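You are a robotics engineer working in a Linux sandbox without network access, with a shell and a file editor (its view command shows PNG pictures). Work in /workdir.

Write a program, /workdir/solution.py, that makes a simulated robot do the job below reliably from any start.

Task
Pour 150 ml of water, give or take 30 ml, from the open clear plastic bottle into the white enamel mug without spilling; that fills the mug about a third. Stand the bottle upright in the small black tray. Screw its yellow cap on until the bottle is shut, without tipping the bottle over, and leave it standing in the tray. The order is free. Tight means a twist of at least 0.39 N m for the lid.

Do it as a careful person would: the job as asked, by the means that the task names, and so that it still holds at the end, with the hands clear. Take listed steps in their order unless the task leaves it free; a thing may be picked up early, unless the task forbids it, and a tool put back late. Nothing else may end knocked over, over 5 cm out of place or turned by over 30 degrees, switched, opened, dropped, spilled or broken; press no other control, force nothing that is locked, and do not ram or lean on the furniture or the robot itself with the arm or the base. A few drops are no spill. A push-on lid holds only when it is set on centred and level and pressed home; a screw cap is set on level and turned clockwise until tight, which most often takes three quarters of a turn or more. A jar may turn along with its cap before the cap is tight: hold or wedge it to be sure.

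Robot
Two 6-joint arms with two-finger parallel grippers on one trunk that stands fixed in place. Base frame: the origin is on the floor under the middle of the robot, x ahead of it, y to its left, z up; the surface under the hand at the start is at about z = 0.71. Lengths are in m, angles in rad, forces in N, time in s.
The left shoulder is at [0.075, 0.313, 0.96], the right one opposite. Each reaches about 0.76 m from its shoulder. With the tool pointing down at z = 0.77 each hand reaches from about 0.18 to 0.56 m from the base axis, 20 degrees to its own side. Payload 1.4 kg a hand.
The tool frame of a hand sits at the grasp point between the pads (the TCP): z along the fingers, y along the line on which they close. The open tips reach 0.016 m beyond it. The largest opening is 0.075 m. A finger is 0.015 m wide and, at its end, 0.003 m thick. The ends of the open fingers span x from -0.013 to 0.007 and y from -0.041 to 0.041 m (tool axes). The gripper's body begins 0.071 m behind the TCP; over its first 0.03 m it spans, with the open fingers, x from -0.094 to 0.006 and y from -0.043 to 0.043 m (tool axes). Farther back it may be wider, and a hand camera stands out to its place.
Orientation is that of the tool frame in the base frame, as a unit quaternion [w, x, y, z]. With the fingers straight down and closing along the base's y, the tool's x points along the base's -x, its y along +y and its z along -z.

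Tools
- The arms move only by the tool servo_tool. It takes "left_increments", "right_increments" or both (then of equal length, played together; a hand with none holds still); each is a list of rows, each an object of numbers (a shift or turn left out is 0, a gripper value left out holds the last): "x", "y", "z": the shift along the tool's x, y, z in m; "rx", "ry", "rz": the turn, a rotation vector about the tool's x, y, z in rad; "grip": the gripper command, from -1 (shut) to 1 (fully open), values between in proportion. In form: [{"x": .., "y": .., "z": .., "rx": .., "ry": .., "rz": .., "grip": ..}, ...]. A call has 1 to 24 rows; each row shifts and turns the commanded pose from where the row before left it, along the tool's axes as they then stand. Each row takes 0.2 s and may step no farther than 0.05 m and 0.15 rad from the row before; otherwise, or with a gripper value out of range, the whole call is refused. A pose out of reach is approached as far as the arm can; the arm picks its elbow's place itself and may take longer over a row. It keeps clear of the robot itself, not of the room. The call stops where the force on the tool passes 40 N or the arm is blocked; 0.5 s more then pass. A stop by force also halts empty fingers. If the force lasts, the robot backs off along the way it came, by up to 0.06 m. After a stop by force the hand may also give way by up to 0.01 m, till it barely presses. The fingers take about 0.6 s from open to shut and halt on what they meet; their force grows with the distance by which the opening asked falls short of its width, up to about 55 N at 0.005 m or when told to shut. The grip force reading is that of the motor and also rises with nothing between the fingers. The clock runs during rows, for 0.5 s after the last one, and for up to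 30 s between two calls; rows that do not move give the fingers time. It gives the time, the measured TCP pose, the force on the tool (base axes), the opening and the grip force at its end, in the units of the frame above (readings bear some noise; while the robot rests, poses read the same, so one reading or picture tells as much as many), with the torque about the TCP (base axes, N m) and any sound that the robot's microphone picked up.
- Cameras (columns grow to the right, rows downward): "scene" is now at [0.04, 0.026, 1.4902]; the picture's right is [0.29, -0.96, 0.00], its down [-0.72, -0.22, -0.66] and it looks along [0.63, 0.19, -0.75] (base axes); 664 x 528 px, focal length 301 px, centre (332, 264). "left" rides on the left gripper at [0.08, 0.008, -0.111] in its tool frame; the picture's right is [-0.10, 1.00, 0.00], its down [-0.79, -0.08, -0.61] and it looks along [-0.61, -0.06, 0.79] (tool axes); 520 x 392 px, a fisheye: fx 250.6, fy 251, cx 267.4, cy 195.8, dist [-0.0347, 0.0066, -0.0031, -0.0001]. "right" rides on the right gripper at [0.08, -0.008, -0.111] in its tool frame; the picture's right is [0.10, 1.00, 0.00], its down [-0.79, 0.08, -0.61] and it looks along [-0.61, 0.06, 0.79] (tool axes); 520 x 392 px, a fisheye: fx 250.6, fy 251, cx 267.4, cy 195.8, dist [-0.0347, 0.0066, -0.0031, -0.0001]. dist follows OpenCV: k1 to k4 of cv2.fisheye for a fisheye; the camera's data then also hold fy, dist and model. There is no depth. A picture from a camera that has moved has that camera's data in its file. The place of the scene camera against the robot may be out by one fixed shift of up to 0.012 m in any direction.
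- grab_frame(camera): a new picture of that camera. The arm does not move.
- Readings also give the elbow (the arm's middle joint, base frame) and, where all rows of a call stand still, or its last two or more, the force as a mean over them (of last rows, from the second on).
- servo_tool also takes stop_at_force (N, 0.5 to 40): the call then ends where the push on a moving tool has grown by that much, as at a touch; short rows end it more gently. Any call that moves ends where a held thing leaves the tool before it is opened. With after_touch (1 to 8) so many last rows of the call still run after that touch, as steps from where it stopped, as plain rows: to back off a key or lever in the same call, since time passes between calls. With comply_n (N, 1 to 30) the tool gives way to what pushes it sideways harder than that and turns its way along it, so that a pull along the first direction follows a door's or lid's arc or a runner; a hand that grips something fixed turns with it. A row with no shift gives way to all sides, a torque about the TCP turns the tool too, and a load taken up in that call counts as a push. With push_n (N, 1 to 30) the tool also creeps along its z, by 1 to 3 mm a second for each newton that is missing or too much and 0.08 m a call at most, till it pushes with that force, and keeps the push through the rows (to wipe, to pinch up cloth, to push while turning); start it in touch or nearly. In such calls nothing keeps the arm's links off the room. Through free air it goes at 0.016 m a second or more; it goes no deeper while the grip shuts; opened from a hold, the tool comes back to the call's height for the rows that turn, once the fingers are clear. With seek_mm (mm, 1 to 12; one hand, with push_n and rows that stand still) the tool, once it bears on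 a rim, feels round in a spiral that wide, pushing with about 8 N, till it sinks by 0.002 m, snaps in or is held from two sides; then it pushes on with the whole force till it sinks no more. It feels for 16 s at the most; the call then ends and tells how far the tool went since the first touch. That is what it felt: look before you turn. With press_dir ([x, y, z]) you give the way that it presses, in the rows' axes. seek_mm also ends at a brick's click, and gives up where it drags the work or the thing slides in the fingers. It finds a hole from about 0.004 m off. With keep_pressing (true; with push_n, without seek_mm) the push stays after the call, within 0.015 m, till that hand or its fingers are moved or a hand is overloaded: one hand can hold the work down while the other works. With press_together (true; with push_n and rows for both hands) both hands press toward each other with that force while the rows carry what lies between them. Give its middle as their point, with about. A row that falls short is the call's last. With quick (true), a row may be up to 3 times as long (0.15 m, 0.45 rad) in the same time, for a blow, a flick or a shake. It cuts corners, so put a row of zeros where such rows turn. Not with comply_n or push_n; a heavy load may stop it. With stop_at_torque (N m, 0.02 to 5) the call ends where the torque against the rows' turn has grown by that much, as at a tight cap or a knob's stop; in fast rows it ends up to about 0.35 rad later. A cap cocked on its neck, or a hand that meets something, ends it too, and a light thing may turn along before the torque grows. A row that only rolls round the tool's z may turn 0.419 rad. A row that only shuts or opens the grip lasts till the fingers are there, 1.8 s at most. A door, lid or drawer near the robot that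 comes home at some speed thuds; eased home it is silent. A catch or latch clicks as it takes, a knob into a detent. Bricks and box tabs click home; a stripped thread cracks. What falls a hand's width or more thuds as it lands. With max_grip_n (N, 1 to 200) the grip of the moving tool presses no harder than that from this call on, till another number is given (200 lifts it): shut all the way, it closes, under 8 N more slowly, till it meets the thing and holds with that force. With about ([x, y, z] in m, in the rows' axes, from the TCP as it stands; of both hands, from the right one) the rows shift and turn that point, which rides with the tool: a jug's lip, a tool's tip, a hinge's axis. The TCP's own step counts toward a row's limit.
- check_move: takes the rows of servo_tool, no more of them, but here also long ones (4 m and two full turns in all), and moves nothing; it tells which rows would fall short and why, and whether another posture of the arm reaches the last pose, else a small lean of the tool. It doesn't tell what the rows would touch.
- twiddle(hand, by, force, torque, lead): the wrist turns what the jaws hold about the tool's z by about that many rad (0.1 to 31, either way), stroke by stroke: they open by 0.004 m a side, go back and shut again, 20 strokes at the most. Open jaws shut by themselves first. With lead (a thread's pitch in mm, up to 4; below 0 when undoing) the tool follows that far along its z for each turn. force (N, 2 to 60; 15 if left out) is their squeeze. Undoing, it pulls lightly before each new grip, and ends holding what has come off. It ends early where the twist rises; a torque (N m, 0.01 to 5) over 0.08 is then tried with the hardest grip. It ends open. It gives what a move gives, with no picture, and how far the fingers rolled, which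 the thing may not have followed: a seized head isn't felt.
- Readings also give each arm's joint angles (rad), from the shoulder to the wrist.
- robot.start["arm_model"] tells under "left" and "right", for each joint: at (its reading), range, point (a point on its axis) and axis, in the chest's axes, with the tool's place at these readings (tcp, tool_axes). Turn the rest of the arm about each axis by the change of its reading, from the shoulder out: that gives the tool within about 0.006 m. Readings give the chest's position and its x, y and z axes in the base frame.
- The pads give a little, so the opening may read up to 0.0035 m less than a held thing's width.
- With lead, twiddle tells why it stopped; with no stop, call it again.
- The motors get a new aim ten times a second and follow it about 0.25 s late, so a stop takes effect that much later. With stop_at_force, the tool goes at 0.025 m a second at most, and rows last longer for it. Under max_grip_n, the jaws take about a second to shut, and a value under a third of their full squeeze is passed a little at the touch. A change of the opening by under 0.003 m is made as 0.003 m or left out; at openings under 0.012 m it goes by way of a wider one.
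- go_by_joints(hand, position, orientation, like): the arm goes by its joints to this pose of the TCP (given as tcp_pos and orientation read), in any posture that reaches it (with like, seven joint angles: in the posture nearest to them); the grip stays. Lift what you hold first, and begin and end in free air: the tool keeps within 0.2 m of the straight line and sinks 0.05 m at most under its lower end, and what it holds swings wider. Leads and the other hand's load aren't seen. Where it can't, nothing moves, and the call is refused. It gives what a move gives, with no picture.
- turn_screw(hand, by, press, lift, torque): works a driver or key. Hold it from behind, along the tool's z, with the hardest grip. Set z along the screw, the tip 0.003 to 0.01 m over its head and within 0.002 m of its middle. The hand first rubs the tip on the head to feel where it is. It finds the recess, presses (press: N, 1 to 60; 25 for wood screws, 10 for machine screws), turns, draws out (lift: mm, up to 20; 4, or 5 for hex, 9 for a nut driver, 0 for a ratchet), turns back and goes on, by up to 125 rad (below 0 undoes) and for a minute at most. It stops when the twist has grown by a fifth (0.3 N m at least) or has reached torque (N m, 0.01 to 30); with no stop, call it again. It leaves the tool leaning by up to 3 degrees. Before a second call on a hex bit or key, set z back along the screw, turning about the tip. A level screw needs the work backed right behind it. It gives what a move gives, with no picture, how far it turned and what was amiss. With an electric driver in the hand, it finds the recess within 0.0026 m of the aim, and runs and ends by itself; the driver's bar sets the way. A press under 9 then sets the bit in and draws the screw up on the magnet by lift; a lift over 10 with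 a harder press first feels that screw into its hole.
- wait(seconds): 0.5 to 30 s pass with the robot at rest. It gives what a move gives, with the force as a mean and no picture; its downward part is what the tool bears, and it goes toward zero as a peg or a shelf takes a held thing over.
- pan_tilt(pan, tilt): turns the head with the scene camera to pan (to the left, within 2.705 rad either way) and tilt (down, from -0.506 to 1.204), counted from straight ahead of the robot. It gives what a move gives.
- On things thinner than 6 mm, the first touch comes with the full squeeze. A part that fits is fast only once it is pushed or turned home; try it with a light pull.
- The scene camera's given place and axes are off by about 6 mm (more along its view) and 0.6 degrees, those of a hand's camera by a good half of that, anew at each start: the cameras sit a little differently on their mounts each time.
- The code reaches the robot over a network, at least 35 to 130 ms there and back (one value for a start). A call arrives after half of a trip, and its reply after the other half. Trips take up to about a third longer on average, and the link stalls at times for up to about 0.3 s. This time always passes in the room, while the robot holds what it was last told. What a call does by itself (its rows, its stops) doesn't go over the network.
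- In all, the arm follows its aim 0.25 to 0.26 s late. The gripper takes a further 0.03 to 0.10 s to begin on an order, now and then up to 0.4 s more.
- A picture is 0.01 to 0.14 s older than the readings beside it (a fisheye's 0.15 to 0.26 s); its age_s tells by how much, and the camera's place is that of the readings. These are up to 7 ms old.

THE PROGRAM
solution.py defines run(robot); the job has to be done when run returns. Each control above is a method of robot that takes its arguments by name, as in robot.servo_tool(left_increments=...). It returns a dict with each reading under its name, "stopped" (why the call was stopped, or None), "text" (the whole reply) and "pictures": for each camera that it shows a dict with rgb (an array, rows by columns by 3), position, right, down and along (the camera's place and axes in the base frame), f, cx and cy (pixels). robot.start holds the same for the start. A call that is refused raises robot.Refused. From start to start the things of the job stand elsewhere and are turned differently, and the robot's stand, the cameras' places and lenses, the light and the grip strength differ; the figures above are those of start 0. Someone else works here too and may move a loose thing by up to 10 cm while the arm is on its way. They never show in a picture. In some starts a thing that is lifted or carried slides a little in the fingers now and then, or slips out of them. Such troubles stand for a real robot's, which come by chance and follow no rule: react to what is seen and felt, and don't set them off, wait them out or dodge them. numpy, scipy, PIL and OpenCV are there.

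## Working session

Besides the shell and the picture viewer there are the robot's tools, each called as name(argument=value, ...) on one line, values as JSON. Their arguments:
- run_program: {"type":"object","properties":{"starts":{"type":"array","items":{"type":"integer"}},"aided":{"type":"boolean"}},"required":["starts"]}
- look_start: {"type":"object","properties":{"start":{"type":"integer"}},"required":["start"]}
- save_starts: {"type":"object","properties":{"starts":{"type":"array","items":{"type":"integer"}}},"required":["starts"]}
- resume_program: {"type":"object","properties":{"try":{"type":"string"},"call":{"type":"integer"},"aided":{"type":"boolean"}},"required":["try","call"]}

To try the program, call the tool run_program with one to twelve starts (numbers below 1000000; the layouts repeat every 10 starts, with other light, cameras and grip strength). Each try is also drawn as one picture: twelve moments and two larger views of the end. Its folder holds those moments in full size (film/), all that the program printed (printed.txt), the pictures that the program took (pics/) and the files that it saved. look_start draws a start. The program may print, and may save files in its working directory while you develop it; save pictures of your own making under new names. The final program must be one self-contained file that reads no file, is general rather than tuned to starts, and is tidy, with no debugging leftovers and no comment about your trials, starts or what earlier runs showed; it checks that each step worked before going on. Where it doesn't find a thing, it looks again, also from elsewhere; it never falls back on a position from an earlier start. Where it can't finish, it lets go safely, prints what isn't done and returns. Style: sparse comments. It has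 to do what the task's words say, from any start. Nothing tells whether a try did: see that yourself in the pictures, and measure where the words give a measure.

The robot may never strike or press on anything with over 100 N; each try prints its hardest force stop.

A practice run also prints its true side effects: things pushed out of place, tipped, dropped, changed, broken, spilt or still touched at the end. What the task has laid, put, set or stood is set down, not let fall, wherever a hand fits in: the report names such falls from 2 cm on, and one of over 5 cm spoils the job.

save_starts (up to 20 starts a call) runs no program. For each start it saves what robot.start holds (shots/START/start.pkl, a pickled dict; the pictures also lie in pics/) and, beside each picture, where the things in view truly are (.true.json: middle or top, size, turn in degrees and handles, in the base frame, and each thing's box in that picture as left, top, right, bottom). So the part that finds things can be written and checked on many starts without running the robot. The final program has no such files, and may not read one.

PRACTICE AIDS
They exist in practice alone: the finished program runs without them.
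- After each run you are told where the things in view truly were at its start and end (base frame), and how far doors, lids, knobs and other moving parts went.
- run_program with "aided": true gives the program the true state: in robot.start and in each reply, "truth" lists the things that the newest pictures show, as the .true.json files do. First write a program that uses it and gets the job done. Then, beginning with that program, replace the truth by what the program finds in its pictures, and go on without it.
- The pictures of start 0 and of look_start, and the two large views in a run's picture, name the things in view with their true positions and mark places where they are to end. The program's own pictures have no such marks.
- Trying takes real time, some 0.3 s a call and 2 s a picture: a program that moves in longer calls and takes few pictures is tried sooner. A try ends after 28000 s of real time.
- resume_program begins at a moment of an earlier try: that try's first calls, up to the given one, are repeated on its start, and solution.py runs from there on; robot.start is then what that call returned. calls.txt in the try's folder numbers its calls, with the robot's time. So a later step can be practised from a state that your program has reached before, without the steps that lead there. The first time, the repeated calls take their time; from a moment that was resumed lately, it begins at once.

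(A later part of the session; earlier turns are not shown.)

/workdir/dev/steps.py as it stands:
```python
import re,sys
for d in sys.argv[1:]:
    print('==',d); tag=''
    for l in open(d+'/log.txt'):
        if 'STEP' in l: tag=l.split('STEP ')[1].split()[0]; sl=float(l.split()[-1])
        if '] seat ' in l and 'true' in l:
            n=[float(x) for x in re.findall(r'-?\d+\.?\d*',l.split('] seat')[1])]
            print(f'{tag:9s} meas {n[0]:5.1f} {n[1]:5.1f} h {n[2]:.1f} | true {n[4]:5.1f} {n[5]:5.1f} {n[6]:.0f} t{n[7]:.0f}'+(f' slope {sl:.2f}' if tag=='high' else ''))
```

run_program(starts=[73,41,24,70], aided=true)

```text
start 73: the program ran to its end; ended at 320 s after 139 calls; force stops 0; side effects: water bottle tipped; spilled 252 ml or g; something was spilt; picture: runs/038_start73/film.png
truly, at the start (base frame, m): water bottle middle [0.538, 0.203, 0.816], turned 133.0 degrees; enamel mug middle [0.687, -0.024, 0.75], turned -93.0 degrees; small tray middle [0.516, 0.005, 0.725], turned -34.0 degrees; scrap scale tare button middle [0.479, -0.27, 0.729], slid to -0.0 (shut 0.0, open 0.002); finished copper bundle middle [0.55, -0.41, 0.737], turned -105.0 degrees; scrap scale middle [0.565, -0.215, 0.719], turned -90.0 degrees; copper bin middle [0.57, -0.405, 0.752], turned -90.0 degrees; finished copper bundle middle [0.635, -0.4, 0.737], turned -80.0 degrees; plastic bin middle [0.57, -0.575, 0.752], turned -90.0 degrees
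truly, at the end (base frame, m): water bottle middle [0.637, 0.091, 0.741], turned 18.0 degrees; enamel mug middle [0.718, -0.014, 0.75], turned -106.0 degrees; small tray middle [0.5, -0.02, 0.725], turned -43.0 degrees; spring clip middle [0.863, 0.208, 0.726], turned -60.0 degrees; scrap scale tare button middle [0.479, -0.27, 0.729], slid to -0.0 (shut 0.0, open 0.002); finished copper bundle middle [0.55, -0.41, 0.737], turned -105.0 degrees; copper bin middle [0.57, -0.405, 0.752], turned -90.0 degrees; scrap scale middle [0.565, -0.215, 0.719], turned -90.0 degrees; pliers handle middle [0.819, -0.162, 0.721], turned to 0.0 degrees (shut 0.0, open 32.0); plastic bin middle [0.57, -0.575, 0.752], turned -90.0 degrees; finished copper bundle middle [0.635, -0.4, 0.737], turned -80.0 degrees; combination pliers middle [0.865, -0.172, 0.72], turned -138.0 degrees; plywood board middle [0.926, 0.423, 0.716], turned -89.0 degrees
truly, parts that move: scrap scale tare button slides from 0 (shut) to 2 (open) mm: -0 at the start, -0 to -0 on the way, -0 at the end; pliers handle turns from 0 (shut) to 32 (open) degrees: 0 at the start, 0 to 0 on the way, 0 at the end
Trouble: the left camera does not see the cap where it should be.
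Trouble: the right camera does not see the cap where it should be.
Trouble: the left camera does not see the cap where it should be.
Trouble: cannot find the bottle.
Trouble: the left camera does not see the cap where it should be.
Trouble: the left camera does not see the cap where it should be.
Trouble: the right camera does not see the cap where it should be.
Trouble: the left camera does not see the cap where it should be.
Trouble: the left camera does not see the cap where it should be.
Trouble: the left camera does not see the cap where it should be.

start 41: the program ran to its end; ended at 240 s after 182 calls; force stops 0; side effects: water bottle/cap is still touched; picture: runs/038_start41/film.png
truly, at the start (base frame, m): water bottle middle [0.521, 0.209, 0.816], turned -91.0 degrees; enamel mug middle [0.72, -0.045, 0.75], turned -90.0 degrees; small tray middle [0.523, 0.005, 0.725], turned 9.0 degrees; scrap scale tare button middle [0.479, -0.27, 0.729], slid to -0.0 (shut 0.0, open 0.002); finished copper bundle middle [0.55, -0.41, 0.737], turned -105.0 degrees; scrap scale middle [0.565, -0.215, 0.719], turned -90.0 degrees; copper bin middle [0.57, -0.405, 0.752], turned -90.0 degrees; finished copper bundle middle [0.635, -0.4, 0.737], turned -80.0 degrees; plastic bin middle [0.57, -0.575, 0.752], turned -90.0 degrees; copper wire ball middle [0.471, 0.537, 0.728], turned -62.0 degrees; plain winding frame middle [0.55, 0.631, 0.791], turned -53.0 degrees
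truly, at the end (base frame, m): water bottle middle [0.505, 0.019, 0.82], turned -33.0 degrees; enamel mug middle [0.72, -0.045, 0.75], turned -90.0 degrees; small tray middle [0.525, 0.004, 0.725], turned 8.0 degrees; lid middle [0.334, 0.394, 1.01], turned -78.0 degrees; scrap scale tare button middle [0.479, -0.27, 0.729], slid to -0.0 (shut 0.0, open 0.002); copper wire ball middle [0.471, 0.537, 0.728], turned -62.0 degrees; finished copper bundle middle [0.55, -0.41, 0.737], turned -105.0 degrees; copper bin middle [0.57, -0.405, 0.752], turned -90.0 degrees; plain winding frame middle [0.55, 0.631, 0.791], turned -53.0 degrees; plastic bin middle [0.57, -0.575, 0.752], turned -90.0 degrees; finished copper bundle middle [0.635, -0.4, 0.737], turned -80.0 degrees; scrap scale middle [0.565, -0.215, 0.719], turned -90.0 degrees; copper wire middle [0.607, 0.594, 0.771]; nearly stripped stator middle [0.583, 0.656, 0.791], turned -53.0 degrees
truly, parts that move: scrap scale tare button slides from 0 (shut) to 2 (open) mm: -0 at the start, -0 to -0 on the way, -0 at the end; pliers handle turns from 0 (shut) to 32 (open) degrees: 0 at the start, 0 to 0 on the way, 0 at the end

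start 24: the program ran to its end; ended at 218 s after 172 calls; force stops 0; side effects: water bottle/cap is still touched; picture: runs/038_start24/film.png
truly, at the start (base frame, m): water bottle middle [0.651, -0.007, 0.816], turned 175.0 degrees; enamel mug middle [0.72, -0.195, 0.75], turned -90.0 degrees; small tray middle [0.507, 0.011, 0.725], turned -1.0 degrees; copper wire ball middle [0.471, 0.387, 0.728], turned -62.0 degrees; scrap scale tare button middle [0.479, -0.42, 0.729], slid to -0.0 (shut 0.0, open 0.002); scrap scale middle [0.565, -0.365, 0.719], turned -90.0 degrees; plain winding frame middle [0.55, 0.481, 0.791], turned -53.0 degrees; copper wire middle [0.607, 0.444, 0.771]; nearly stripped stator middle [0.583, 0.506, 0.791], turned -53.0 degrees; terminal winding frame middle [0.616, 0.531, 0.792], turned -53.0 degrees; finished copper bundle middle [0.55, -0.56, 0.737], turned -105.0 degrees; copper bin middle [0.57, -0.555, 0.752], turned -90.0 degrees; finished copper bundle middle [0.635, -0.55, 0.737], turned -80.0 degrees; lid middle [0.67, -0.07, 0.716], turned -90.0 degrees
truly, at the end (base frame, m): water bottle middle [0.507, 0.0, 0.82], turned 104.0 degrees; enamel mug middle [0.72, -0.195, 0.75], turned -90.0 degrees; small tray middle [0.509, 0.013, 0.725], turned -1.0 degrees; lid middle [0.323, -0.391, 1.014], turned -146.0 degrees; copper wire ball middle [0.471, 0.387, 0.728], turned -62.0 degrees; scrap scale tare button middle [0.479, -0.42, 0.729], slid to -0.0 (shut 0.0, open 0.002); plain winding frame middle [0.55, 0.481, 0.791], turned -53.0 degrees; nearly stripped stator middle [0.583, 0.506, 0.791], turned -53.0 degrees; copper wire middle [0.607, 0.444, 0.771]; terminal winding frame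 middle [0.616, 0.531, 0.792], turned -53.0 degrees; scrap scale middle [0.565, -0.365, 0.719], turned -90.0 degrees; finished copper bundle middle [0.55, -0.56, 0.737], turned -105.0 degrees; copper bin middle [0.57, -0.555, 0.752], turned -90.0 degrees
truly, parts that move: scrap scale tare button slides from 0 (shut) to 2 (open) mm: -0 at the start, -0 to -0 on the way, -0 at the end; pliers handle turns from 0 (shut) to 32 (open) degrees: 0 at the start, 0 to 0 on the way, 0 at the end

start 70: the program crashed; ended at 223 s after 166 calls; force stops 0; side effects: water bottle/cap is still touched; picture: runs/038_start70/film.png
truly, at the start (base frame, m): water bottle middle [0.539, 0.193, 0.816], turned -158.0 degrees; enamel mug middle [0.624, -0.088, 0.75], turned -89.0 degrees; small tray middle [0.489, -0.07, 0.725], turned 99.0 degrees; scrap scale tare button middle [0.429, -0.32, 0.729], slid to -0.0 (shut 0.0, open 0.002); scrap scale middle [0.515, -0.265, 0.719], turned -90.0 degrees; finished copper bundle middle [0.5, -0.46, 0.737], turned -105.0 degrees; copper bin middle [0.52, -0.455, 0.752], turned -90.0 degrees; finished copper bundle middle [0.585, -0.45, 0.737], turned -80.0 degrees; copper wire ball middle [0.421, 0.487, 0.728], turned -62.0 degrees; plain winding frame middle [0.5, 0.581, 0.791], turned -53.0 degrees; plastic bin middle [0.52, -0.625, 0.752], turned -90.0 degrees; nearly stripped stator middle [0.533, 0.606, 0.791], turned -53.0 degrees; pliers handle middle [0.769, -0.212, 0.721], turned to 0.0 degrees (shut 0.0, open 32.0); copper wire middle [0.557, 0.544, 0.771]; terminal winding frame middle [0.566, 0.631, 0.792], turned -53.0 degrees; lid middle [0.62, 0.03, 0.716], turned -90.0 degrees
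truly, at the end (base frame, m): water bottle middle [0.47, -0.049, 0.82], turned -86.0 degrees; enamel mug middle [0.624, -0.088, 0.75], turned -89.0 degrees; small tray middle [0.492, -0.073, 0.725], turned 99.0 degrees; lid middle [0.306, 0.398, 1.007], turned -58.0 degrees; scrap scale tare button middle [0.429, -0.32, 0.729], slid to -0.0 (shut 0.0, open 0.002); copper wire ball middle [0.421, 0.487, 0.728], turned -62.0 degrees; finished copper bundle middle [0.5, -0.46, 0.737], turned -105.0 degrees; copper bin middle [0.52, -0.455, 0.752], turned -90.0 degrees; plain winding frame middle [0.5, 0.581, 0.791], turned -53.0 degrees; scrap scale middle [0.515, -0.265, 0.719], turned -90.0 degrees; copper wire middle [0.557, 0.544, 0.771]; nearly stripped stator middle [0.533, 0.606, 0.791], turned -53.0 degrees; finished copper bundle middle [0.585, -0.45, 0.737], turned -80.0 degrees; terminal winding frame middle [0.566, 0.631, 0.792], turned -53.0 degrees; plastic bin middle [0.52, -0.625, 0.752], turned -90.0 degrees
truly, parts that move: scrap scale tare button slides from 0 (shut) to 2 (open) mm: -0 at the start, -0 to -0 on the way, -0 at the end; pliers handle turns from 0 (shut) to 32 (open) degrees: 0 at the start, 0 to 0 on the way, 0 at the end
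Traceback (most recent call last):
  File "solution.py", line 1630, in run
    job.attempt(job.close_bottle)
    ~~~~~~~~~~~^^^^^^^^^^^^^^^^^^
  File "solution.py", line 1478, in attempt
    step()
    ~~~~^^
  File "solution.py", line 1365, in close_bottle
    self.seat_cap(arm, bottle, yaw)
    ~~~~~~~~~~~~~^^^^^^^^^^^^^^^^^^
  File "solution.py", line 1620, in seat_cap
    offset, height = miss(tag)
                     ~~~~^^^^^
  File "solution.py", line 1597, in miss
    offset = apply(ring, RING_HEIGHT * UP) - 0.0025 * heading(yaw_of(arm.tool)) - (arm.tool @ arm.held)[:3, 3]
             ~~~~~^^^^^^^^^^^^^^^^^^^^^^^^
  File "solution.py", line 42, in apply
    return np.asarray(points) @ t[:3, :3].T + t[:3, 3]
                                ~^^^^^^^^
TypeError: 'NoneType' object is not subscriptable
```

```bash
cd /workdir; python3 dev/steps.py runs/038*
```

```text
== runs/038_start24
high      meas  -5.5   1.7 h 245.1 | true  -7.9   1.8 244 t2 slope -0.49
hover     meas   4.5  -0.2 h 214.1 | true   2.2  -0.4 214 t2
land      meas   1.6   0.1 h 206.7 | true   1.0   0.3 206 t0
drag1     meas   1.9   0.1 h 206.7 | true   0.0   0.0 207 t0
drag2     meas   2.0   0.1 h 206.7 | true  -2.2   0.4 206 t1
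level     meas   2.1   0.2 h 206.4 | true  -3.2   0.1 206 t2
lifted    meas  -0.8   3.5 h 233.9 | true  -7.2   3.0 232 t1
hover     meas   5.0   1.3 h 213.8 | true   1.6   1.5 214 t3
hover     meas   8.2   0.1 h 217.6 | true   4.1   0.2 217 t2
land      meas   5.9   0.2 h 212.6 | true   3.2  -0.1 212 t3
drag1     meas   0.9   0.0 h 206.5 | true  -1.9  -0.6 206 t1
drag2     meas   1.3   0.0 h 206.4 | true  -2.2   0.4 206 t1
level     meas   1.9   0.1 h 206.4 | true  -3.2   0.1 207 t2
lifted    meas   1.4   2.0 h 238.1 | true  -5.7   1.4 237 t1
hover     meas   3.4   0.6 h 218.4 | true  -1.9  -0.6 218 t3
land      meas   1.2  -0.5 h 212.1 | true  -2.6  -1.8 212 t3
drag1     meas   1.4   0.1 h 206.6 | true  -1.9  -0.6 206 t1
drag2     meas   1.1   0.1 h 206.4 | true  -3.2   0.1 206 t2
level     meas   2.1   0.2 h 206.5 | true  -3.2   0.1 207 t2
lifted    meas   0.7   2.5 h 240.1 | true  -6.0   2.4 239 t1
== runs/038_start41
high      meas  -0.5   5.7 h 240.4 | true  -1.2   5.0 241 t1 slope -0.56
hover     meas   5.7   1.4 h 214.9 | true   6.0   1.2 216 t5
hover     meas   5.7  -1.3 h 218.6 | true   6.1  -1.8 220 t5
hover     meas   3.6   1.1 h 220.9 | true   4.0   1.1 222 t5
hover     meas   6.7  -0.7 h 219.0 | true   6.0  -0.8 220 t5
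land      meas   5.3  -0.4 h 211.5 | true   6.0  -0.8 213 t6
drag1     meas   3.8  -0.2 h 211.5 | true   4.0   0.1 213 t5
drag2     meas  -0.6   0.1 h 206.6 | true   0.0   0.0 207 t4
level     meas  -0.2  -0.2 h 206.1 | true   0.0   0.0 206 t0
lifted    meas  -3.9   3.5 h 240.7 | true  -5.1   2.8 241 t1
hover     meas   6.1   4.7 h 220.2 | true   3.9   4.1 220 t5
hover     meas   5.7   0.3 h 217.8 | true   5.0   0.2 218 t5
hover     meas   9.7  -0.2 h 221.6 | true   8.0   0.3 222 t5
land      meas   9.7   0.2 h 211.9 | true   8.0   0.3 212 t6
drag1     meas   4.0   0.5 h 211.2 | true   4.0   1.1 212 t5
drag2     meas  -0.8  -0.1 h 206.6 | true  -1.0  -1.0 207 t4
level     meas  -0.6  -0.2 h 205.9 | true  -2.0  -0.1 206 t1
lifted    meas  -3.0   1.8 h 241.4 | true  -4.1   1.9 241 t1
hover     meas   4.9   2.4 h 222.8 | true   0.9   2.0 222 t5
hover     meas   1.9  -0.6 h 219.1 | true  -1.0  -1.0 219 t5
land      meas   0.7  -1.0 h 209.1 | true  -0.9  -2.0 209 t5
drag1     meas  -0.3  -0.1 h 206.8 | true  -1.0  -0.0 207 t4
drag2     meas  -2.3   0.1 h 206.0 | true  -2.0  -0.1 207 t4
level     meas  -0.5  -0.2 h 206.0 | true  -2.0   0.9 206 t1
lifted    meas   5.9  -0.8 h 208.6 | true   2.0   1.1 207 t2
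== runs/038_start70
high      meas   7.3   5.9 h 241.7 | true   8.1   5.6 242 t2 slope -0.51
hover     meas   4.1  -0.8 h 214.7 | true   5.3  -1.1 216 t6
land      meas   8.3   0.1 h 212.6 | true   4.1  -0.2 213 t7
drag1     meas   6.5   0.8 h 212.8 | true   2.0   0.4 213 t6
drag2     meas  -2.0  -0.1 h 197.4 | true   0.0   0.0 208 t6
level     meas  -0.8   0.0 h 205.6 | true   0.0   0.0 206 t0
lifted    meas  -1.6   1.6 h 234.0 | true  -2.3   1.6 234 t1
hover     meas   5.7   3.6 h 215.9 | true   4.5   2.9 217 t6
hover     meas   6.7  -0.7 h 217.7 | true   8.2  -0.5 219 t6
land      meas  14.0   0.1 h 213.4 | true   7.1   0.3 213 t6
drag1     meas   7.8  -0.2 h 208.3 | true   0.2  -1.0 207 t6
drag2     meas   7.1   0.1 h 208.2 | true  -1.2   0.8 207 t5
level     meas  -0.9   0.0 h 205.6 | true  -1.0  -0.2 206 t1
lifted    meas  -2.1   2.2 h 237.2 | true  -3.5   2.4 236 t1
hover     meas  -1.9   0.5 h 217.7 | true  -1.2   0.8 218 t6
hover     meas   4.3   0.2 h 219.2 | true   4.9   0.9 220 t6
land      meas  13.4   1.0 h 214.3 | true   3.0   0.6 213 t6
drag1     meas  11.2   1.1 h 213.8 | true   1.8   1.4 212 t6
== runs/038_start73
```

```bash
cd /workdir; grep -v "level\|mount\|settle" runs/038_start73/log.txt | cut -c1-200 | head -70
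```

```text
[8s c4 p0]   scan bottle [542.33 206.19] score 0.45 sup 0.56 err [4.33 3.19]
[8s c4 p0]   scan tray [513.74   2.42] score 0.50 sup 0.58 err [-2.26 -2.58]
[8s c4 p0]   scan mug [694.78 -10.11] score 0.48 sup 0.62 err [ 7.78 13.89]
[8s c4 p0]   scan cap [673.32  81.26] score 0.92 sup 1.00 None None
[8s c4 p0] cap plans [(0.015, 0, False), (0.007, 0, True), (-0.045, 1, False), (-0.053, 1, True)]
[8s c4 p0] cap grip 0.003671218909740051 -13.887676787326955 40.0
[18s c7 p1] TROUBLE the left camera does not see the cap where it should be
[23s c10 p2]   scan bottle [ 462.68 -394.67] score 0.20 sup 0.38 err [-174.32 -485.67]
[23s c10 p2]   scan tray [495.59 -21.86] score 0.49 sup 0.52 err [-4.41 -1.86]
[23s c10 p2]   scan mug [729.35  -0.75] score 0.34 sup 0.56 err [11.35 13.25]
[23s c10 p2]   scan cap [690.    -9.51] score 0.41 sup 0.27 None None
[28s c12 p3]   scan bottle [ 463.78 -394.56] score 0.22 sup 0.42 err [-173.22 -485.56]
[38s c16 p4]   scan bottle [ 659.44 -426.55] score 0.31 sup 0.31 err [  22.44 -517.55]
[47s c20 p5]   scan bottle [ 637.34 -263.2 ] score 0.19 sup 0.18 err [   0.34 -354.2 ]
[56s c24 p6]   scan bottle [ 641.71 -336.12] score 0.31 sup 0.37 err [   4.71 -427.12]
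[56s c24 p6] cap plans [(-0.027, 0, False), (-0.035, 0, True), (-0.019, 1, False), (-0.027, 1, True)]
[56s c24 p6] cap grip -0.019328813468404503 24.758456796809792 40.0
[62s c27 p7]   cap [684.09   6.72 727.31] moved [-5.91 16.23 11.31] sup [0.5 0.2 0. ] stray 0.4
[62s c27 p7] TROUBLE the right camera does not see the cap where it should be
[68s c30 p8]   scan bottle [ 462.83 -393.41] score 0.22 sup 0.41 err [-174.17 -484.41]
[68s c30 p8]   scan tray [495.19 -22.1 ] score 0.70 sup 0.55 err [-4.81 -2.1 ]
[68s c30 p8]   scan mug [729.74  -0.61] score 0.47 sup 0.56 err [11.74 13.39]
[68s c30 p8]   scan cap [685.75   7.43] score 0.65 sup 0.32 None None
[73s c32 p9]   scan bottle [391.99 497.81] score 0.20 sup 0.27 err [-245.01  406.81]
[83s c36 p10]   scan bottle [ 712.59 -464.28] score 0.34 sup 0.38 err [  75.59 -555.28]
[83s c36 p10] cap plans [(-0.013, 0, False), (-0.021, 0, True), (-0.025, 1, False), (-0.03, 1, True)]
[83s c36 p10] cap grip -0.01279215989496739 -13.588128139080913 40.0
[90s c39 p11]   cap [675.    -1.81 742.69] moved [-10.75  -9.24  26.69] sup [0.5  0.06 0.09] stray 0.7
[90s c39 p11] TROUBLE the left camera does not see the cap where it should be
[95s c42 p12]   scan bottle [ 462.98 -395.96] score 0.18 sup 0.38 err [-174.02 -486.96]
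[95s c42 p12]   scan tray [495.19 -22.27] score 0.67 sup 0.54 err [-4.81 -2.27]
[95s c42 p12]   scan mug [728.05  -0.34] score 0.44 sup 0.55 err [10.05 13.66]
[95s c42 p12]   scan cap [684.33   7.29] score 0.64 sup 0.30 None None
[100s c44 p13]   scan bottle [ 463.81 -391.65] score 0.22 sup 0.35 err [-173.19 -482.65]
[110s c48 p14]   scan bottle [ 673.02 -307.37] score 0.35 sup 0.28 err [  36.02 -398.37]
[119s c52 p15]   scan bottle [ 706.57 -455.25] score 0.25 sup 0.29 err [  69.57 -546.25]
[128s c56 p16]   scan bottle [ 693.33 -418.07] score 0.30 sup 0.37 err [  56.33 -509.07]
[137s c60 p17]   scan bottle [723.27  30.12] score 0.20 sup 0.23 err [ 86.27 -60.88]
[148s c64 p18]   scan bottle [ 413.81 -387.25] score 0.29 sup 0.26 err [-223.19 -478.25]
[160s c68 p19]   scan bottle [ 748.98 -219.62] score 0.23 sup 0.28 err [ 111.98 -310.62]
[160s c68 p19] TROUBLE cannot find the bottle
[162s c70 p20]   scan bottle [ 463.36 -394.19] score 0.19 sup 0.38 err [-173.64 -485.19]
[162s c70 p20]   scan tray [495.17 -21.68] score 0.68 sup 0.53 err [-4.83 -1.68]
[162s c70 p20]   scan mug [728.11  -0.85] score 0.39 sup 0.52 err [10.11 13.15]
[162s c70 p20]   scan cap [684.82   7.74] score 0.64 sup 0.31 None None
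[168s c72 p21]   scan bottle [ 464.05 -393.05] score 0.20 sup 0.41 err [-172.95 -484.05]
[177s c76 p22]   scan bottle [ 716.38 -453.6 ] score 0.55 sup 0.30 err [  79.38 -544.6 ]
[177s c76 p22] cap plans [(-0.013, 0, False), (-0.021, 0, True), (-0.025, 1, False), (-0.031, 1, True)]
[177s c76 p22] cap grip -0.012983701063162566 -13.597612937873802 40.0
[184s c79 p23]   cap [684.29  -4.87 743.17] moved [ -0.52 -12.61  27.17] sup [0.5  0.   0.14] stray 0.7
[184s c79 p23] TROUBLE the left camera does not see the cap where it should be
[190s c82 p24]   scan bottle [ 462.77 -393.92] score 0.21 sup 0.35 err [-174.23 -484.92]
[190s c82 p24]   scan tray [495.04 -22.19] score 0.68 sup 0.54 err [-4.96 -2.19]
[190s c82 p24]   scan mug [729.49  -0.62] score 0.48 sup 0.56 err [11.49 13.38]
[190s c82 p24]   scan cap [686.24   7.09] score 0.70 sup 0.34 None None
[195s c84 p25]   scan bottle [ 463.82 -394.68] score 0.20 sup 0.42 err [-173.18 -485.68]
[204s c88 p26]   scan bottle [ 712.85 -463.86] score 0.46 sup 0.33 err [  75.85 -554.86]
[204s c88 p26] cap plans [(-0.014, 0, False), (-0.022, 0, True), (-0.025, 1, False), (-0.031, 1, True)]
[204s c88 p26] cap grip -0.013573124427601044 -13.59647644981136 40.0
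[211s c91 p27]   cap [685.83  -5.6  742.36] moved [ -0.4  -12.7   26.36] sup [0.5  0.   0.15] stray 0.7
[211s c91 p27] TROUBLE the left camera does not see the cap where it should be
[217s c94 p28]   scan bottle [ 463.14 -394.89] score 0.24 sup 0.38 err [-173.86 -485.89]
[217s c94 p28]   scan tray [495.31 -21.95] score 0.72 sup 0.56 err [-4.69 -1.95]
[217s c94 p28]   scan mug [729.17  -0.35] score 0.49 sup 0.59 err [11.17 13.65]
[217s c94 p28]   scan cap [690.13  -8.91] score 0.66 sup 0.33 None None
[222s c96 p29]   scan bottle [ 463.69 -395.66] score 0.21 sup 0.44 err [-173.31 -486.66]
[232s c100 p30]   scan bottle [ 715.25 -463.13] score 0.49 sup 0.34 err [  78.25 -554.13]
[232s c100 p30] cap plans [(-0.027, 0, False), (-0.035, 0, True), (-0.02, 1, False), (-0.028, 1, True)]
[232s c100 p30] cap grip -0.019531840574146184 19.069170146290535 40.0
[238s c103 p31]   cap [689.98   5.21 739.07] moved [-0.14 14.12 23.07] sup [0.5  0.   0.12] stray 0.6
```

View /workdir/runs/038_start73/film.png

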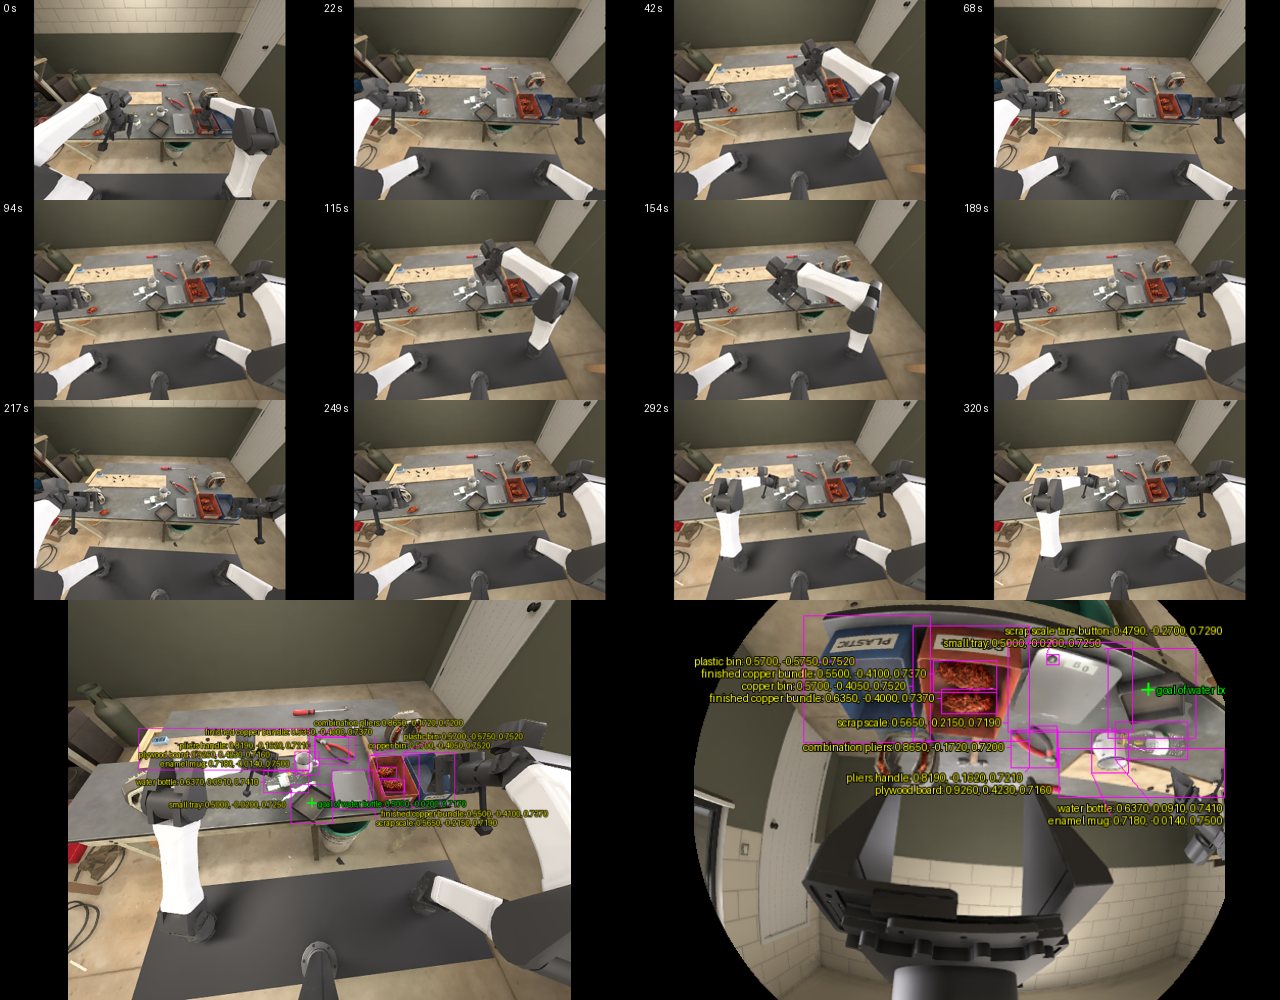

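```bash
cd /workdir; cat dev/room.py; head -9 runs/038_start73/calls.txt | cut -c1-200; ls runs/038_start73/pics | head -6; grep "cap grip\|cap plans" runs/037_start73/log.txt
```

```text
FINGER_BALLS = np.array([
    (0.002, 0.001, 0.012, 0.005), (0.0, 0.004, -0.006, 0.007), (-0.02, 0.004, -0.006, 0.006),
    (-0.004, 0.009, -0.028, 0.01), (-0.03, 0.009, -0.026, 0.01), (-0.052, 0.009, -0.032, 0.008),
    (-0.002, 0.02, -0.051, 0.01), (-0.03, 0.02, -0.051, 0.01), (-0.058, 0.02, -0.051, 0.01), (-0.087, 0.02, -0.051, 0.011)])
PALM_BALLS = np.array([(x, y, -0.067, 0.018) for x in (-0.012, -0.044, -0.076) for y in (-0.03, 0, 0.03)]
                      + [(-0.044, 0, z, 0.033) for z in (-0.105, -0.135, -0.165, -0.19)])
CAMERA_BALLS = np.array([(0.01, 0, -0.125, 0.01), (0.045, 0, -0.122, 0.01), (0.083, 0, -0.119, 0.016)])
TRUNK_CORNER = (0.095, -0.06)
SOLIDS = {'bottle': ((0.033, 0.15), (0.025, 0.17), (0.017, 0.213)), 'mug': ((0.045, 0.08), (0.052, 0.07)), 'cap': ((0.016, 0.013),)}


def placed(t, balls):
    return np.c_[apply(t, balls[:, :3]), balls[:, 3]]


def hand_balls(opening):
    finger = FINGER_BALLS + [0, opening / 2, 0, 0]
    return np.r_[finger, finger * [1, -1, 1, 1], PALM_BALLS]


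def arm_balls(base, t, opening):
    frames = chain(base, joints_for(base, t)[0])
    motor = placed(frames[2], np.array([(WRIST, 0, 0.055, 0.034), (WRIST, 0, 0.09, 0.034)]))
    forearm = np.c_[np.linspace(frames[1][:3, 3], frames[2][:3, 3], 7), np.full(7, 0.045)]
    return np.r_[placed(t, np.r_[hand_balls(opening), CAMERA_BALLS]), motor, forearm]


def bottle_balls(place):
    heights = np.linspace(0.02, 0.2, 8)
    return placed(place, np.c_[np.outer(heights, UP), np.interp(heights, [0.14, 0.19], [0.035, 0.017])])


def gap_between(a, b):
    return np.min(np.linalg.norm(a[:, None, :3] - b[:, :3], axis=-1) - a[:, 3:] - b[:, 3])


def gap_to(balls, name, place):
    p = apply(inverse(place), balls[:, :3])
    if name == 'tray':
        beyond = [np.c_[np.abs(p[:, :2]) - TRAY_HALF, p[:, 2] - TRAY_HEIGHT]]
    else:
        beyond = [np.c_[np.hypot(p[:, 0], p[:, 1]) - radius, p[:, 2] - top] for radius, top in SOLIDS[name]]
    return min(np.min(np.linalg.norm(np.maximum(d, 0), axis=1) + np.minimum(d.max(1), 0) - balls[:, 3]) for d in beyond)


def sight_gap(eye, points, balls):
    """How wide the lines of sight from eye to points pass by the balls."""
    lines, centres = points - eye, balls[:, :3] - eye
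    along = np.clip(lines @ centres.T / (lines ** 2).sum(-1, keepdims=True), 0, 1)
    return np.min(np.linalg.norm(along[..., None] * lines[..., None, :] - centres, axis=-1) - balls[:, 3], axis=(-1, -2))


GRIP_HEIGHT, LIP_RADIUS, CARRY_HEIGHT, CAP_OPENING = 0.108, 0.0125, 0.10, 0.045
GRIP_ON_BOTTLE = pose([0.004, 0, GRIP_HEIGHT], tool_axes(0, 12 * DEG))


def before_bottle(bottle, yaw, back, up):
    return shifted(headed(bottle, yaw) @ GRIP_ON_BOTTLE, up * UP - back * heading(yaw))


def grip_on_cap(pitch):
    axes = tool_axes(0, pitch)
    return pose(0.0025 * UP - axes @ [0.007, 0, 0.016], axes)


def headed(place, yaw):
    y = unit(np.cross(place[:3, 2], heading(yaw)))
    return pose(place[:3, 3], np.array([np.cross(y, place[:3, 2]), y, place[:3, 2]]).T)


def yaw_of(t):
    return np.arctan2(-t[0, 1], t[1, 1])


def pouring(mug, yaw, side, tilt):
    """The bottle's pose at this tilt, with its lip over the mug from well before any water comes."""
    toward = heading(yaw + side * np.pi / 2)
    axes = turn(tilt * np.cross(UP, toward)) @ turn(yaw * UP)
    short = 0.012 + 0.105 * max(0.0, np.sin(50 * DEG) - np.sin(tilt))
    height = max(MUG_HEIGHT + 0.07, CARRY_HEIGHT + BOTTLE_HEIGHT * np.cos(tilt) + 0.02 * np.sin(tilt))
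    return pose(mug + height * UP - short * toward - axes @ [0, side * LIP_RADIUS, BOTTLE_HEIGHT], axes)


class Planner:
    """Chooses poses by their ease: the least room (m) left to things, to the arm's limits and to its strength."""

    def __init__(self):
        self.things = {}

    def room(self, balls, skip=(), floor=TABLE, others=None):
        gaps = [gap_to(balls, name, place) for name, place in self.things.items() if name not in skip]
        body = balls[2 * len(FINGER_BALLS):]
        gaps.append(np.min(body[:, 2] - body[:, 3]) - floor)
        return min(gaps + ([] if others is None else [gap_between(balls, others) - 0.01]))

    def ease(self, arm, poses, opening=0.075, weight=0.0, **surroundings):
        least = 0.03
        for t in poses:
            q, margin = joints_for(arm.base, t)
            least = min(least, 2 * margin - 0.01)
            if least < -0.02:
                break
            droop = weight and weight * np.linalg.norm(jacobian(arm.base, q)[:3] @ arm.sag(q))
            balls = arm_balls(arm.base, t, opening)
            to_trunk = np.min(np.max(balls[:, [0, 2]] - arm.base[[0, 2]] - TRUNK_CORNER, axis=1) - balls[:, 3])
            least = min(least, 2.5 * (0.056 - droop), to_trunk, self.room(balls, **surroundings))
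        return least

    def bottle_grip(self, arm, bottle, weight, offsets=np.linspace(-0.7, 0.7, 15)):
        plans = []
        for offset in offsets:
            yaw = arm.bearing(bottle[:3, 3]) + offset
            way = [before_bottle(bottle, yaw, back, up) for back, up in ((0, 0), (0.045, 0), (0.08, 0.01), (0.11, 0.06))]
            lifted = before_bottle(bottle, yaw, 0, 0.05)
            ease = min(self.ease(arm, way, skip=('bottle',)), self.ease(arm, [lifted], weight=weight, skip=('bottle',)))
            plans.append((ease - 0.005 * abs(offset), yaw))
        return max(plans)

    def pour(self, arm, weight):
        mug, plans = self.things['mug'][:3, 3], []
        for offset in np.linspace(-0.2, 1.0, 13):
            yaw = arm.bearing(mug) - arm.inward * offset
            way = [pouring(mug, yaw, arm.inward, tilt * DEG) @ GRIP_ON_BOTTLE for tilt in (0, 40, 70, 85, 97)]
            plans.append((self.ease(arm, way, 0.06, weight, skip=('bottle',)) - 0.004 * abs(offset - 0.5), yaw))
        return max(plans)

    def cap_grip(self, arm, skip=()):
        cap, neck, plans = self.things['cap'][:3, 3], self.things['tray'][:3, 3] + 0.23 * UP, []
        for pitch in np.arange(37, 59, 3) * DEG:
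            turning = pose(neck, turn((arm.bearing(neck) + 0.35) * UP)) @ grip_on_cap(pitch)
            reach = 2 * joints_for(arm.base, turning)[1]
            for offset in np.linspace(-1.0, 1.0, 21):
                yaw = arm.bearing(cap) + offset
                grip = pose(cap, turn(yaw * UP)) @ grip_on_cap(pitch)
                ease = self.ease(arm, [grip @ pose([0, 0, -back]) for back in (0, 0.04, 0.08, 0.12)], CAP_OPENING, skip=('cap', *skip))
                plans.append((min(ease, reach) - 0.004 * abs(offset) - 0.02 * abs(pitch - 52 * DEG), yaw, pitch))
        return max(plans)

    def screwing(self, holder, capper):
        bottle, plans = self.things['bottle'], []
        for offset in np.linspace(-0.6, 0.6, 9):
            ease, hold_yaw = self.bottle_grip(holder, bottle, 0, [offset])
            others = arm_balls(holder.base, before_bottle(bottle, hold_yaw, 0, 0), 0.06)
            others = others[np.hypot(*(others[:, :2] - bottle[:2, 3]).T) > 0.06]
            for middle, stroke in grid(np.linspace(-0.6, 0.6, 9), [40 * DEG, 60 * DEG]):
                yaws = capper.bearing(bottle[:3, 3]) + middle - spaced(stroke / 2, 3)
                way = [pose(bottle[:3, 3] + 0.215 * UP, turn(yaw * UP)) @ inverse(capper.held) for yaw in yaws]
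                both = min(ease, self.ease(capper, way, CAP_OPENING, skip=('bottle',), others=others))
                plans.append((both - 0.004 * (abs(offset) + abs(middle)) + 0.02 * stroke, hold_yaw, yaws[0], stroke))
        return max(plans)

    def viewpoint(self, arm, points, others, screens, slope, skip=()):
        """A pose from which the hand's camera sees all points, looking down on the first at about this slope."""
        random, count = np.random.default_rng(1), 40000
        bearing = arm.bearing(points[0])
        away, down = bearing + random.uniform(-0.6, 0.6, count), slope + random.uniform(-0.1, 0.1, count)
        distance = random.uniform(0.18, 0.5, count)
        eyes = points[0] + distance[:, None] * (np.outer(np.sin(down), UP) - np.cos(down)[:, None] * heading(away))
        angles = random.uniform([bearing - 1.0, 0.0, -1.9], [bearing + 1.0, 1.4, 1.9], (count, 3))
        axes = Rotation.from_euler('ZYX', angles).as_matrix() @ LEVEL_TOOL
        lens = arm.mount[:3, 3]
        local = (points - eyes[:, None]) @ axes + lens
        rays = unit(local - lens) @ arm.mount[:3, :3]
        good = np.flatnonzero(((rays[..., 2] > 0.68) & (rays[..., 1] > -0.57) & (rays[..., 1] < 0.15)).all(1))
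        merits = -0.2 * distance - 0.04 * np.abs(down - slope) + 0.02 * rays[..., 2].min(1)
        clear = sight_gap(lens, local[good], hand_balls(0.075))
        merits[good] += np.minimum(clear, 0.02)
        good = good[clear > 0.006]
        best = (-np.inf, arm.tool)
        for k in good[np.argsort(-merits[good])]:
            if merits[k] + 0.03 < best[0]:
                break
            t = pose(eyes[k] - axes[k] @ lens, axes[k])
            if joints_for(arm.base, t)[1] > 0.008:
                ease = min(self.ease(arm, [t], floor=TABLE + 0.15, skip=skip), self.ease(arm, [t], others=others, skip=skip) * 2 - 0.03,
                           sight_gap(eyes[k], points[:1], screens))
                best = max(best, (merits[k] + ease, t), key=lambda plan: plan[0])
        return best[1]

    def view_of_mug(self, watcher, arm, yaw):
        mug = self.things['mug']
        bottles = [pouring(mug[:3, 3], yaw, arm.inward, tilt * DEG) for tilt in (0, 40, 65, 85)]
        moving = [np.r_[arm_balls(arm.base, b @ GRIP_ON_BOTTLE, 0.06), bottle_balls(b)] for b in bottles]
        points = apply(mug, np.r_[[0.07 * UP, 0 * UP], circle(0.045, MUG_HEIGHT, 6)])
        return self.viewpoint(watcher, points, np.concatenate(moving), moving[-1], 43 * DEG, ('bottle',))

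    def route(self, arm, t, opening, **surroundings):
        """Tool poses along the freest of some ways that rise at the start and sink at the end."""
        start, end = arm.joints(arm.tool), arm.joints(t)
        ends = min(self.ease(arm, [arm.tool, t], opening, **surroundings), 0.025)
        best = (-np.inf, [t])
        for lifts in sorted(grid(*[np.arange(4) * 0.17] * 2).tolist(), key=sum):
            raised = [np.clip(q + lift * np.array([0, -1, 0, 1, 0, 0]), JOINT_LOW + 0.06, JOINT_HIGH - 0.06) for q, lift in zip((start, end), lifts)]
            knots = [start, *raised, end]
            legs = [[chain(arm.base, q)[-1] for q in np.linspace(a, b, int(np.abs(b - a).max() / 0.07) + 2)[1:]] for a, b in zip(knots, knots[1:])]
            ease = self.ease(arm, sum(legs, []), opening, **surroundings)
            if gap(legs[1][0], legs[1][-1])[0] > 0.1:
                ease = min(ease, self.ease(arm, legs[1], opening, floor=TABLE + 0.16, **surroundings))
            best = max(best, (ease, sum(legs, [])), key=lambda plan: plan[0])
            if ease > ends - 0.003:
                break
        return best[1]
1 3.8 s servo_tool
2 7.1 s servo_tool
3 8.3 s pan_tilt
4 8.3 s grab_frame
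5 16.9 s servo_tool
6 18.0 s wait
7 18.1 s grab_frame
8 22.1 s servo_tool
9 23.1 s pan_tilt
000_left.json
000_left.png
000_right.json
000_right.png
000_scene.json
000_scene.png
[8s c4 p0] cap plans [(0.013, 0, False), (0.005, 0, True), (-0.046, 1, False), (-0.054, 1, True)]
[8s c4 p0] cap grip 0.003253587981681203 -13.891328116296114 40.0
[18s c7 p1] cap grip 0.0033751350995991644 -14.497645060907278 40.0
[29s c18 p4] cap gripped left [665.83  90.19 731.48] err [1.38 1.16 1.67] W 0.08 lead 8 w 0.0302 ('true', [0.538, 0.203, 0.816], 0)
```

```bash
cd /workdir; cat dev/base.py | sed -n 48,92p; cat dev/pl.sh; for d in runs/03[2-6]*; do echo $(basename $d) $(grep "cap plans" $d/log.txt | head -1 | sed 's/.*plans//; s/, False/F/g; s/, True/T/g') $(grep "cap grip " $d/log.txt | head -1 | awk '{printf "%.3f %.0f %.0f", $6,$7,$8}'); done
```

```text
def shifted(t, shift):
    return pose(t[:3, 3] + shift, t[:3, :3])


def turned_about(t, point, vector):
    r = turn(vector)
    return pose(point + r @ (t[:3, 3] - point), r @ t[:3, :3])


def tool_axes(yaw, pitch, roll=0.0):
    return turn(yaw * UP) @ turn([0, pitch, 0]) @ turn([roll, 0, 0]) @ LEVEL_TOOL


def blend(a, b, s):
    r = a[:3, :3] @ turn(s * turn_vector(a[:3, :3].T @ b[:3, :3]))
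    return pose((1 - s) * a[:3, 3] + s * b[:3, 3], r)


def joints_for(base, t):
    w = t[:3, 3] - t[:3, :3] @ HAND - base
    yaw = np.arctan2(w[1], w[0])
    m = turn(-yaw * UP) @ t[:3, :3] @ LEVEL_TOOL.T
    pitch, swing, roll = np.arctan2(-m[2, 0], m[0, 0]), np.arcsin(np.clip(m[1, 0], -1, 1)), np.arctan2(-m[1, 2], m[1, 1])
    out, up = np.hypot(w[0], w[1]) - SHOULDER - WRIST * np.cos(pitch), w[2] + WRIST * np.sin(pitch)
    span, fore = np.hypot(out, up), np.hypot(*FOREARM)
    slack = UPPER_ARM + fore - span
    span = np.clip(span, 0.02, UPPER_ARM + fore)
    at_shoulder = np.arccos(np.clip((UPPER_ARM ** 2 + span ** 2 - fore ** 2) / (2 * UPPER_ARM * span), -1, 1))
    at_elbow = np.arccos(np.clip((UPPER_ARM ** 2 + fore ** 2 - span ** 2) / (2 * UPPER_ARM * fore), -1, 1))
    lean = np.arctan2(out, up) - at_shoulder
    elbow = np.pi - at_elbow + np.arctan2(FOREARM[1], FOREARM[0])
    q = np.array([yaw, lean, elbow, pitch - (lean + elbow - np.pi / 2), swing, roll])
    return q, min(slack, 0.1 * np.min(q - JOINT_LOW), 0.1 * np.min(JOINT_HIGH - q))


def chain(base, q):
    t = pose(base, turn(q[0] * UP)) @ pose([SHOULDER, 0, 0], turn([0, q[1], 0]))
    frames = [t]
    for offset, vector in (([0, 0, UPPER_ARM], [0, q[2] - np.pi / 2, 0]), ([FOREARM[0], 0, FOREARM[1]], [0, q[3], 0]),
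                           ([WRIST, 0, 0], [0, 0, q[4]]), ([0, 0, 0], [q[5], 0, 0])):
        t = t @ pose(offset, turn(vector))
        frames.append(t)
    frames.append(t @ pose(LEVEL_TOOL @ HAND, LEVEL_TOOL))
    return frames
# pour log, compact
grep -E "tilt|volume|level" $1/log.txt | sed 's/  */ /g; s/^\[\([0-9]*\)s c[0-9]* \(p[0-9]*\)\]/\1 \2/' | awk '/tilt/{printf "\n%s %s t%s/%s/%s ",$1,$2,$4,$6,$8; match($0,/W [-0-9.]*/); printf "%s ",substr($0,RSTART,RLENGTH)} /level/{printf "L%s c%s ",$4,$6} /volume/{printf "V%s %s",$4,$5}'; echo
032_start30 [(0.022, 0F), (0.014, 0T), (0.002, 1F), (0.002, 1T)] 0.023 -59 46
032_start32 [(0.023, 0F), (0.022, 0T), (0.001, 1F), (0.013, 1T)] 0.022 -31 49
032_start33 [(0.013, 0F), (0.005, 0T), (-0.066, 1F), (-0.068, 1T)] 0.014 -49 43
032_start34 [(-0.046, 0F), (-0.048, 0T), (0.024, 1F), (0.016, 1T)] 0.026 10 46
032_start35 [(-0.005, 0F), (-0.004, 0T), (0.016, 1F), (0.008, 1T)] 0.016 26 46
032_start36
032_start37 [(0.017, 0F), (0.015, 0T), (-0.026, 1F), (-0.034, 1T)] 0.018 -44 43
032_start38 [(0.011, 0F), (0.009, 0T), (-0.003, 1F), (-0.011, 1T)] 0.011 -23 40
032_start39 [(0.029, 0F), (0.027, 0T), (-0.04, 1F), (-0.048, 1T)] 0.029 -20 49
032_start41 [(0.021, 0F), (0.019, 0T), (-0.029, 1F), (-0.037, 1T)] 0.021 -20 46
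033_start36
034_start36 [(-0.005, 0F), (-0.011, 0T), (-0.015, 1F), (-0.015, 1T)] -0.004 -70 40
034_start38 [(0.011, 0F), (0.009, 0T), (-0.002, 1F), (-0.01, 1T)] 0.011 -23 40
034_start41 [(0.02, 0F), (0.018, 0T), (-0.032, 1F), (-0.04, 1T)] 0.020 -19 43
034_start46 [(-0.001, 0F), (-0.009, 0T), (-0.015, 1F), (-0.016, 1T)] -0.001 -75 37
034_start54 [(-0.035, 0F), (-0.037, 0T), (0.025, 1F), (0.017, 1T)] 0.025 15 46
034_start56 [(-0.004, 0F), (-0.011, 0T), (-0.014, 1F), (-0.015, 1T)] -0.004 -70 40
035_start60 [(0.021, 0F), (0.013, 0T), (0.001, 1F), (0.001, 1T)] 0.029 -23 49
035_start61 [(0.027, 0F), (0.026, 0T), (-0.039, 1F), (-0.047, 1T)] 0.013 -27 55
035_start62 [(0.021, 0F), (0.02, 0T), (0.001, 1F), (0.008, 1T)] 0.001 -35 37
035_start65 [(-0.016, 0F), (-0.013, 0T), (0.016, 1F), (0.008, 1T)] 0.011 82 43
035_start67 [(0.019, 0F), (0.011, 0T), (-0.037, 1F), (-0.039, 1T)] 0.030 -18 52
035_start69 [(0.03, 0F), (0.028, 0T), (-0.04, 1F), (-0.048, 1T)] 0.029 -18 49
036_start70 [(0.021, 0F), (0.013, 0T), (-0.001, 1F), (-0.003, 1T)] 0.021 -60 46
036_start73 [(0.012, 0F), (0.004, 0T), (-0.048, 1F), (-0.05, 1T)] 0.013 -43 43
036_start74 [(-0.049, 0F), (-0.051, 0T), (0.024, 1F), (0.016, 1T)] 0.024 15 46
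036_start77 [(0.02, 0F), (0.018, 0T), (-0.035, 1F), (-0.043, 1T)] 0.019 -32 46
```

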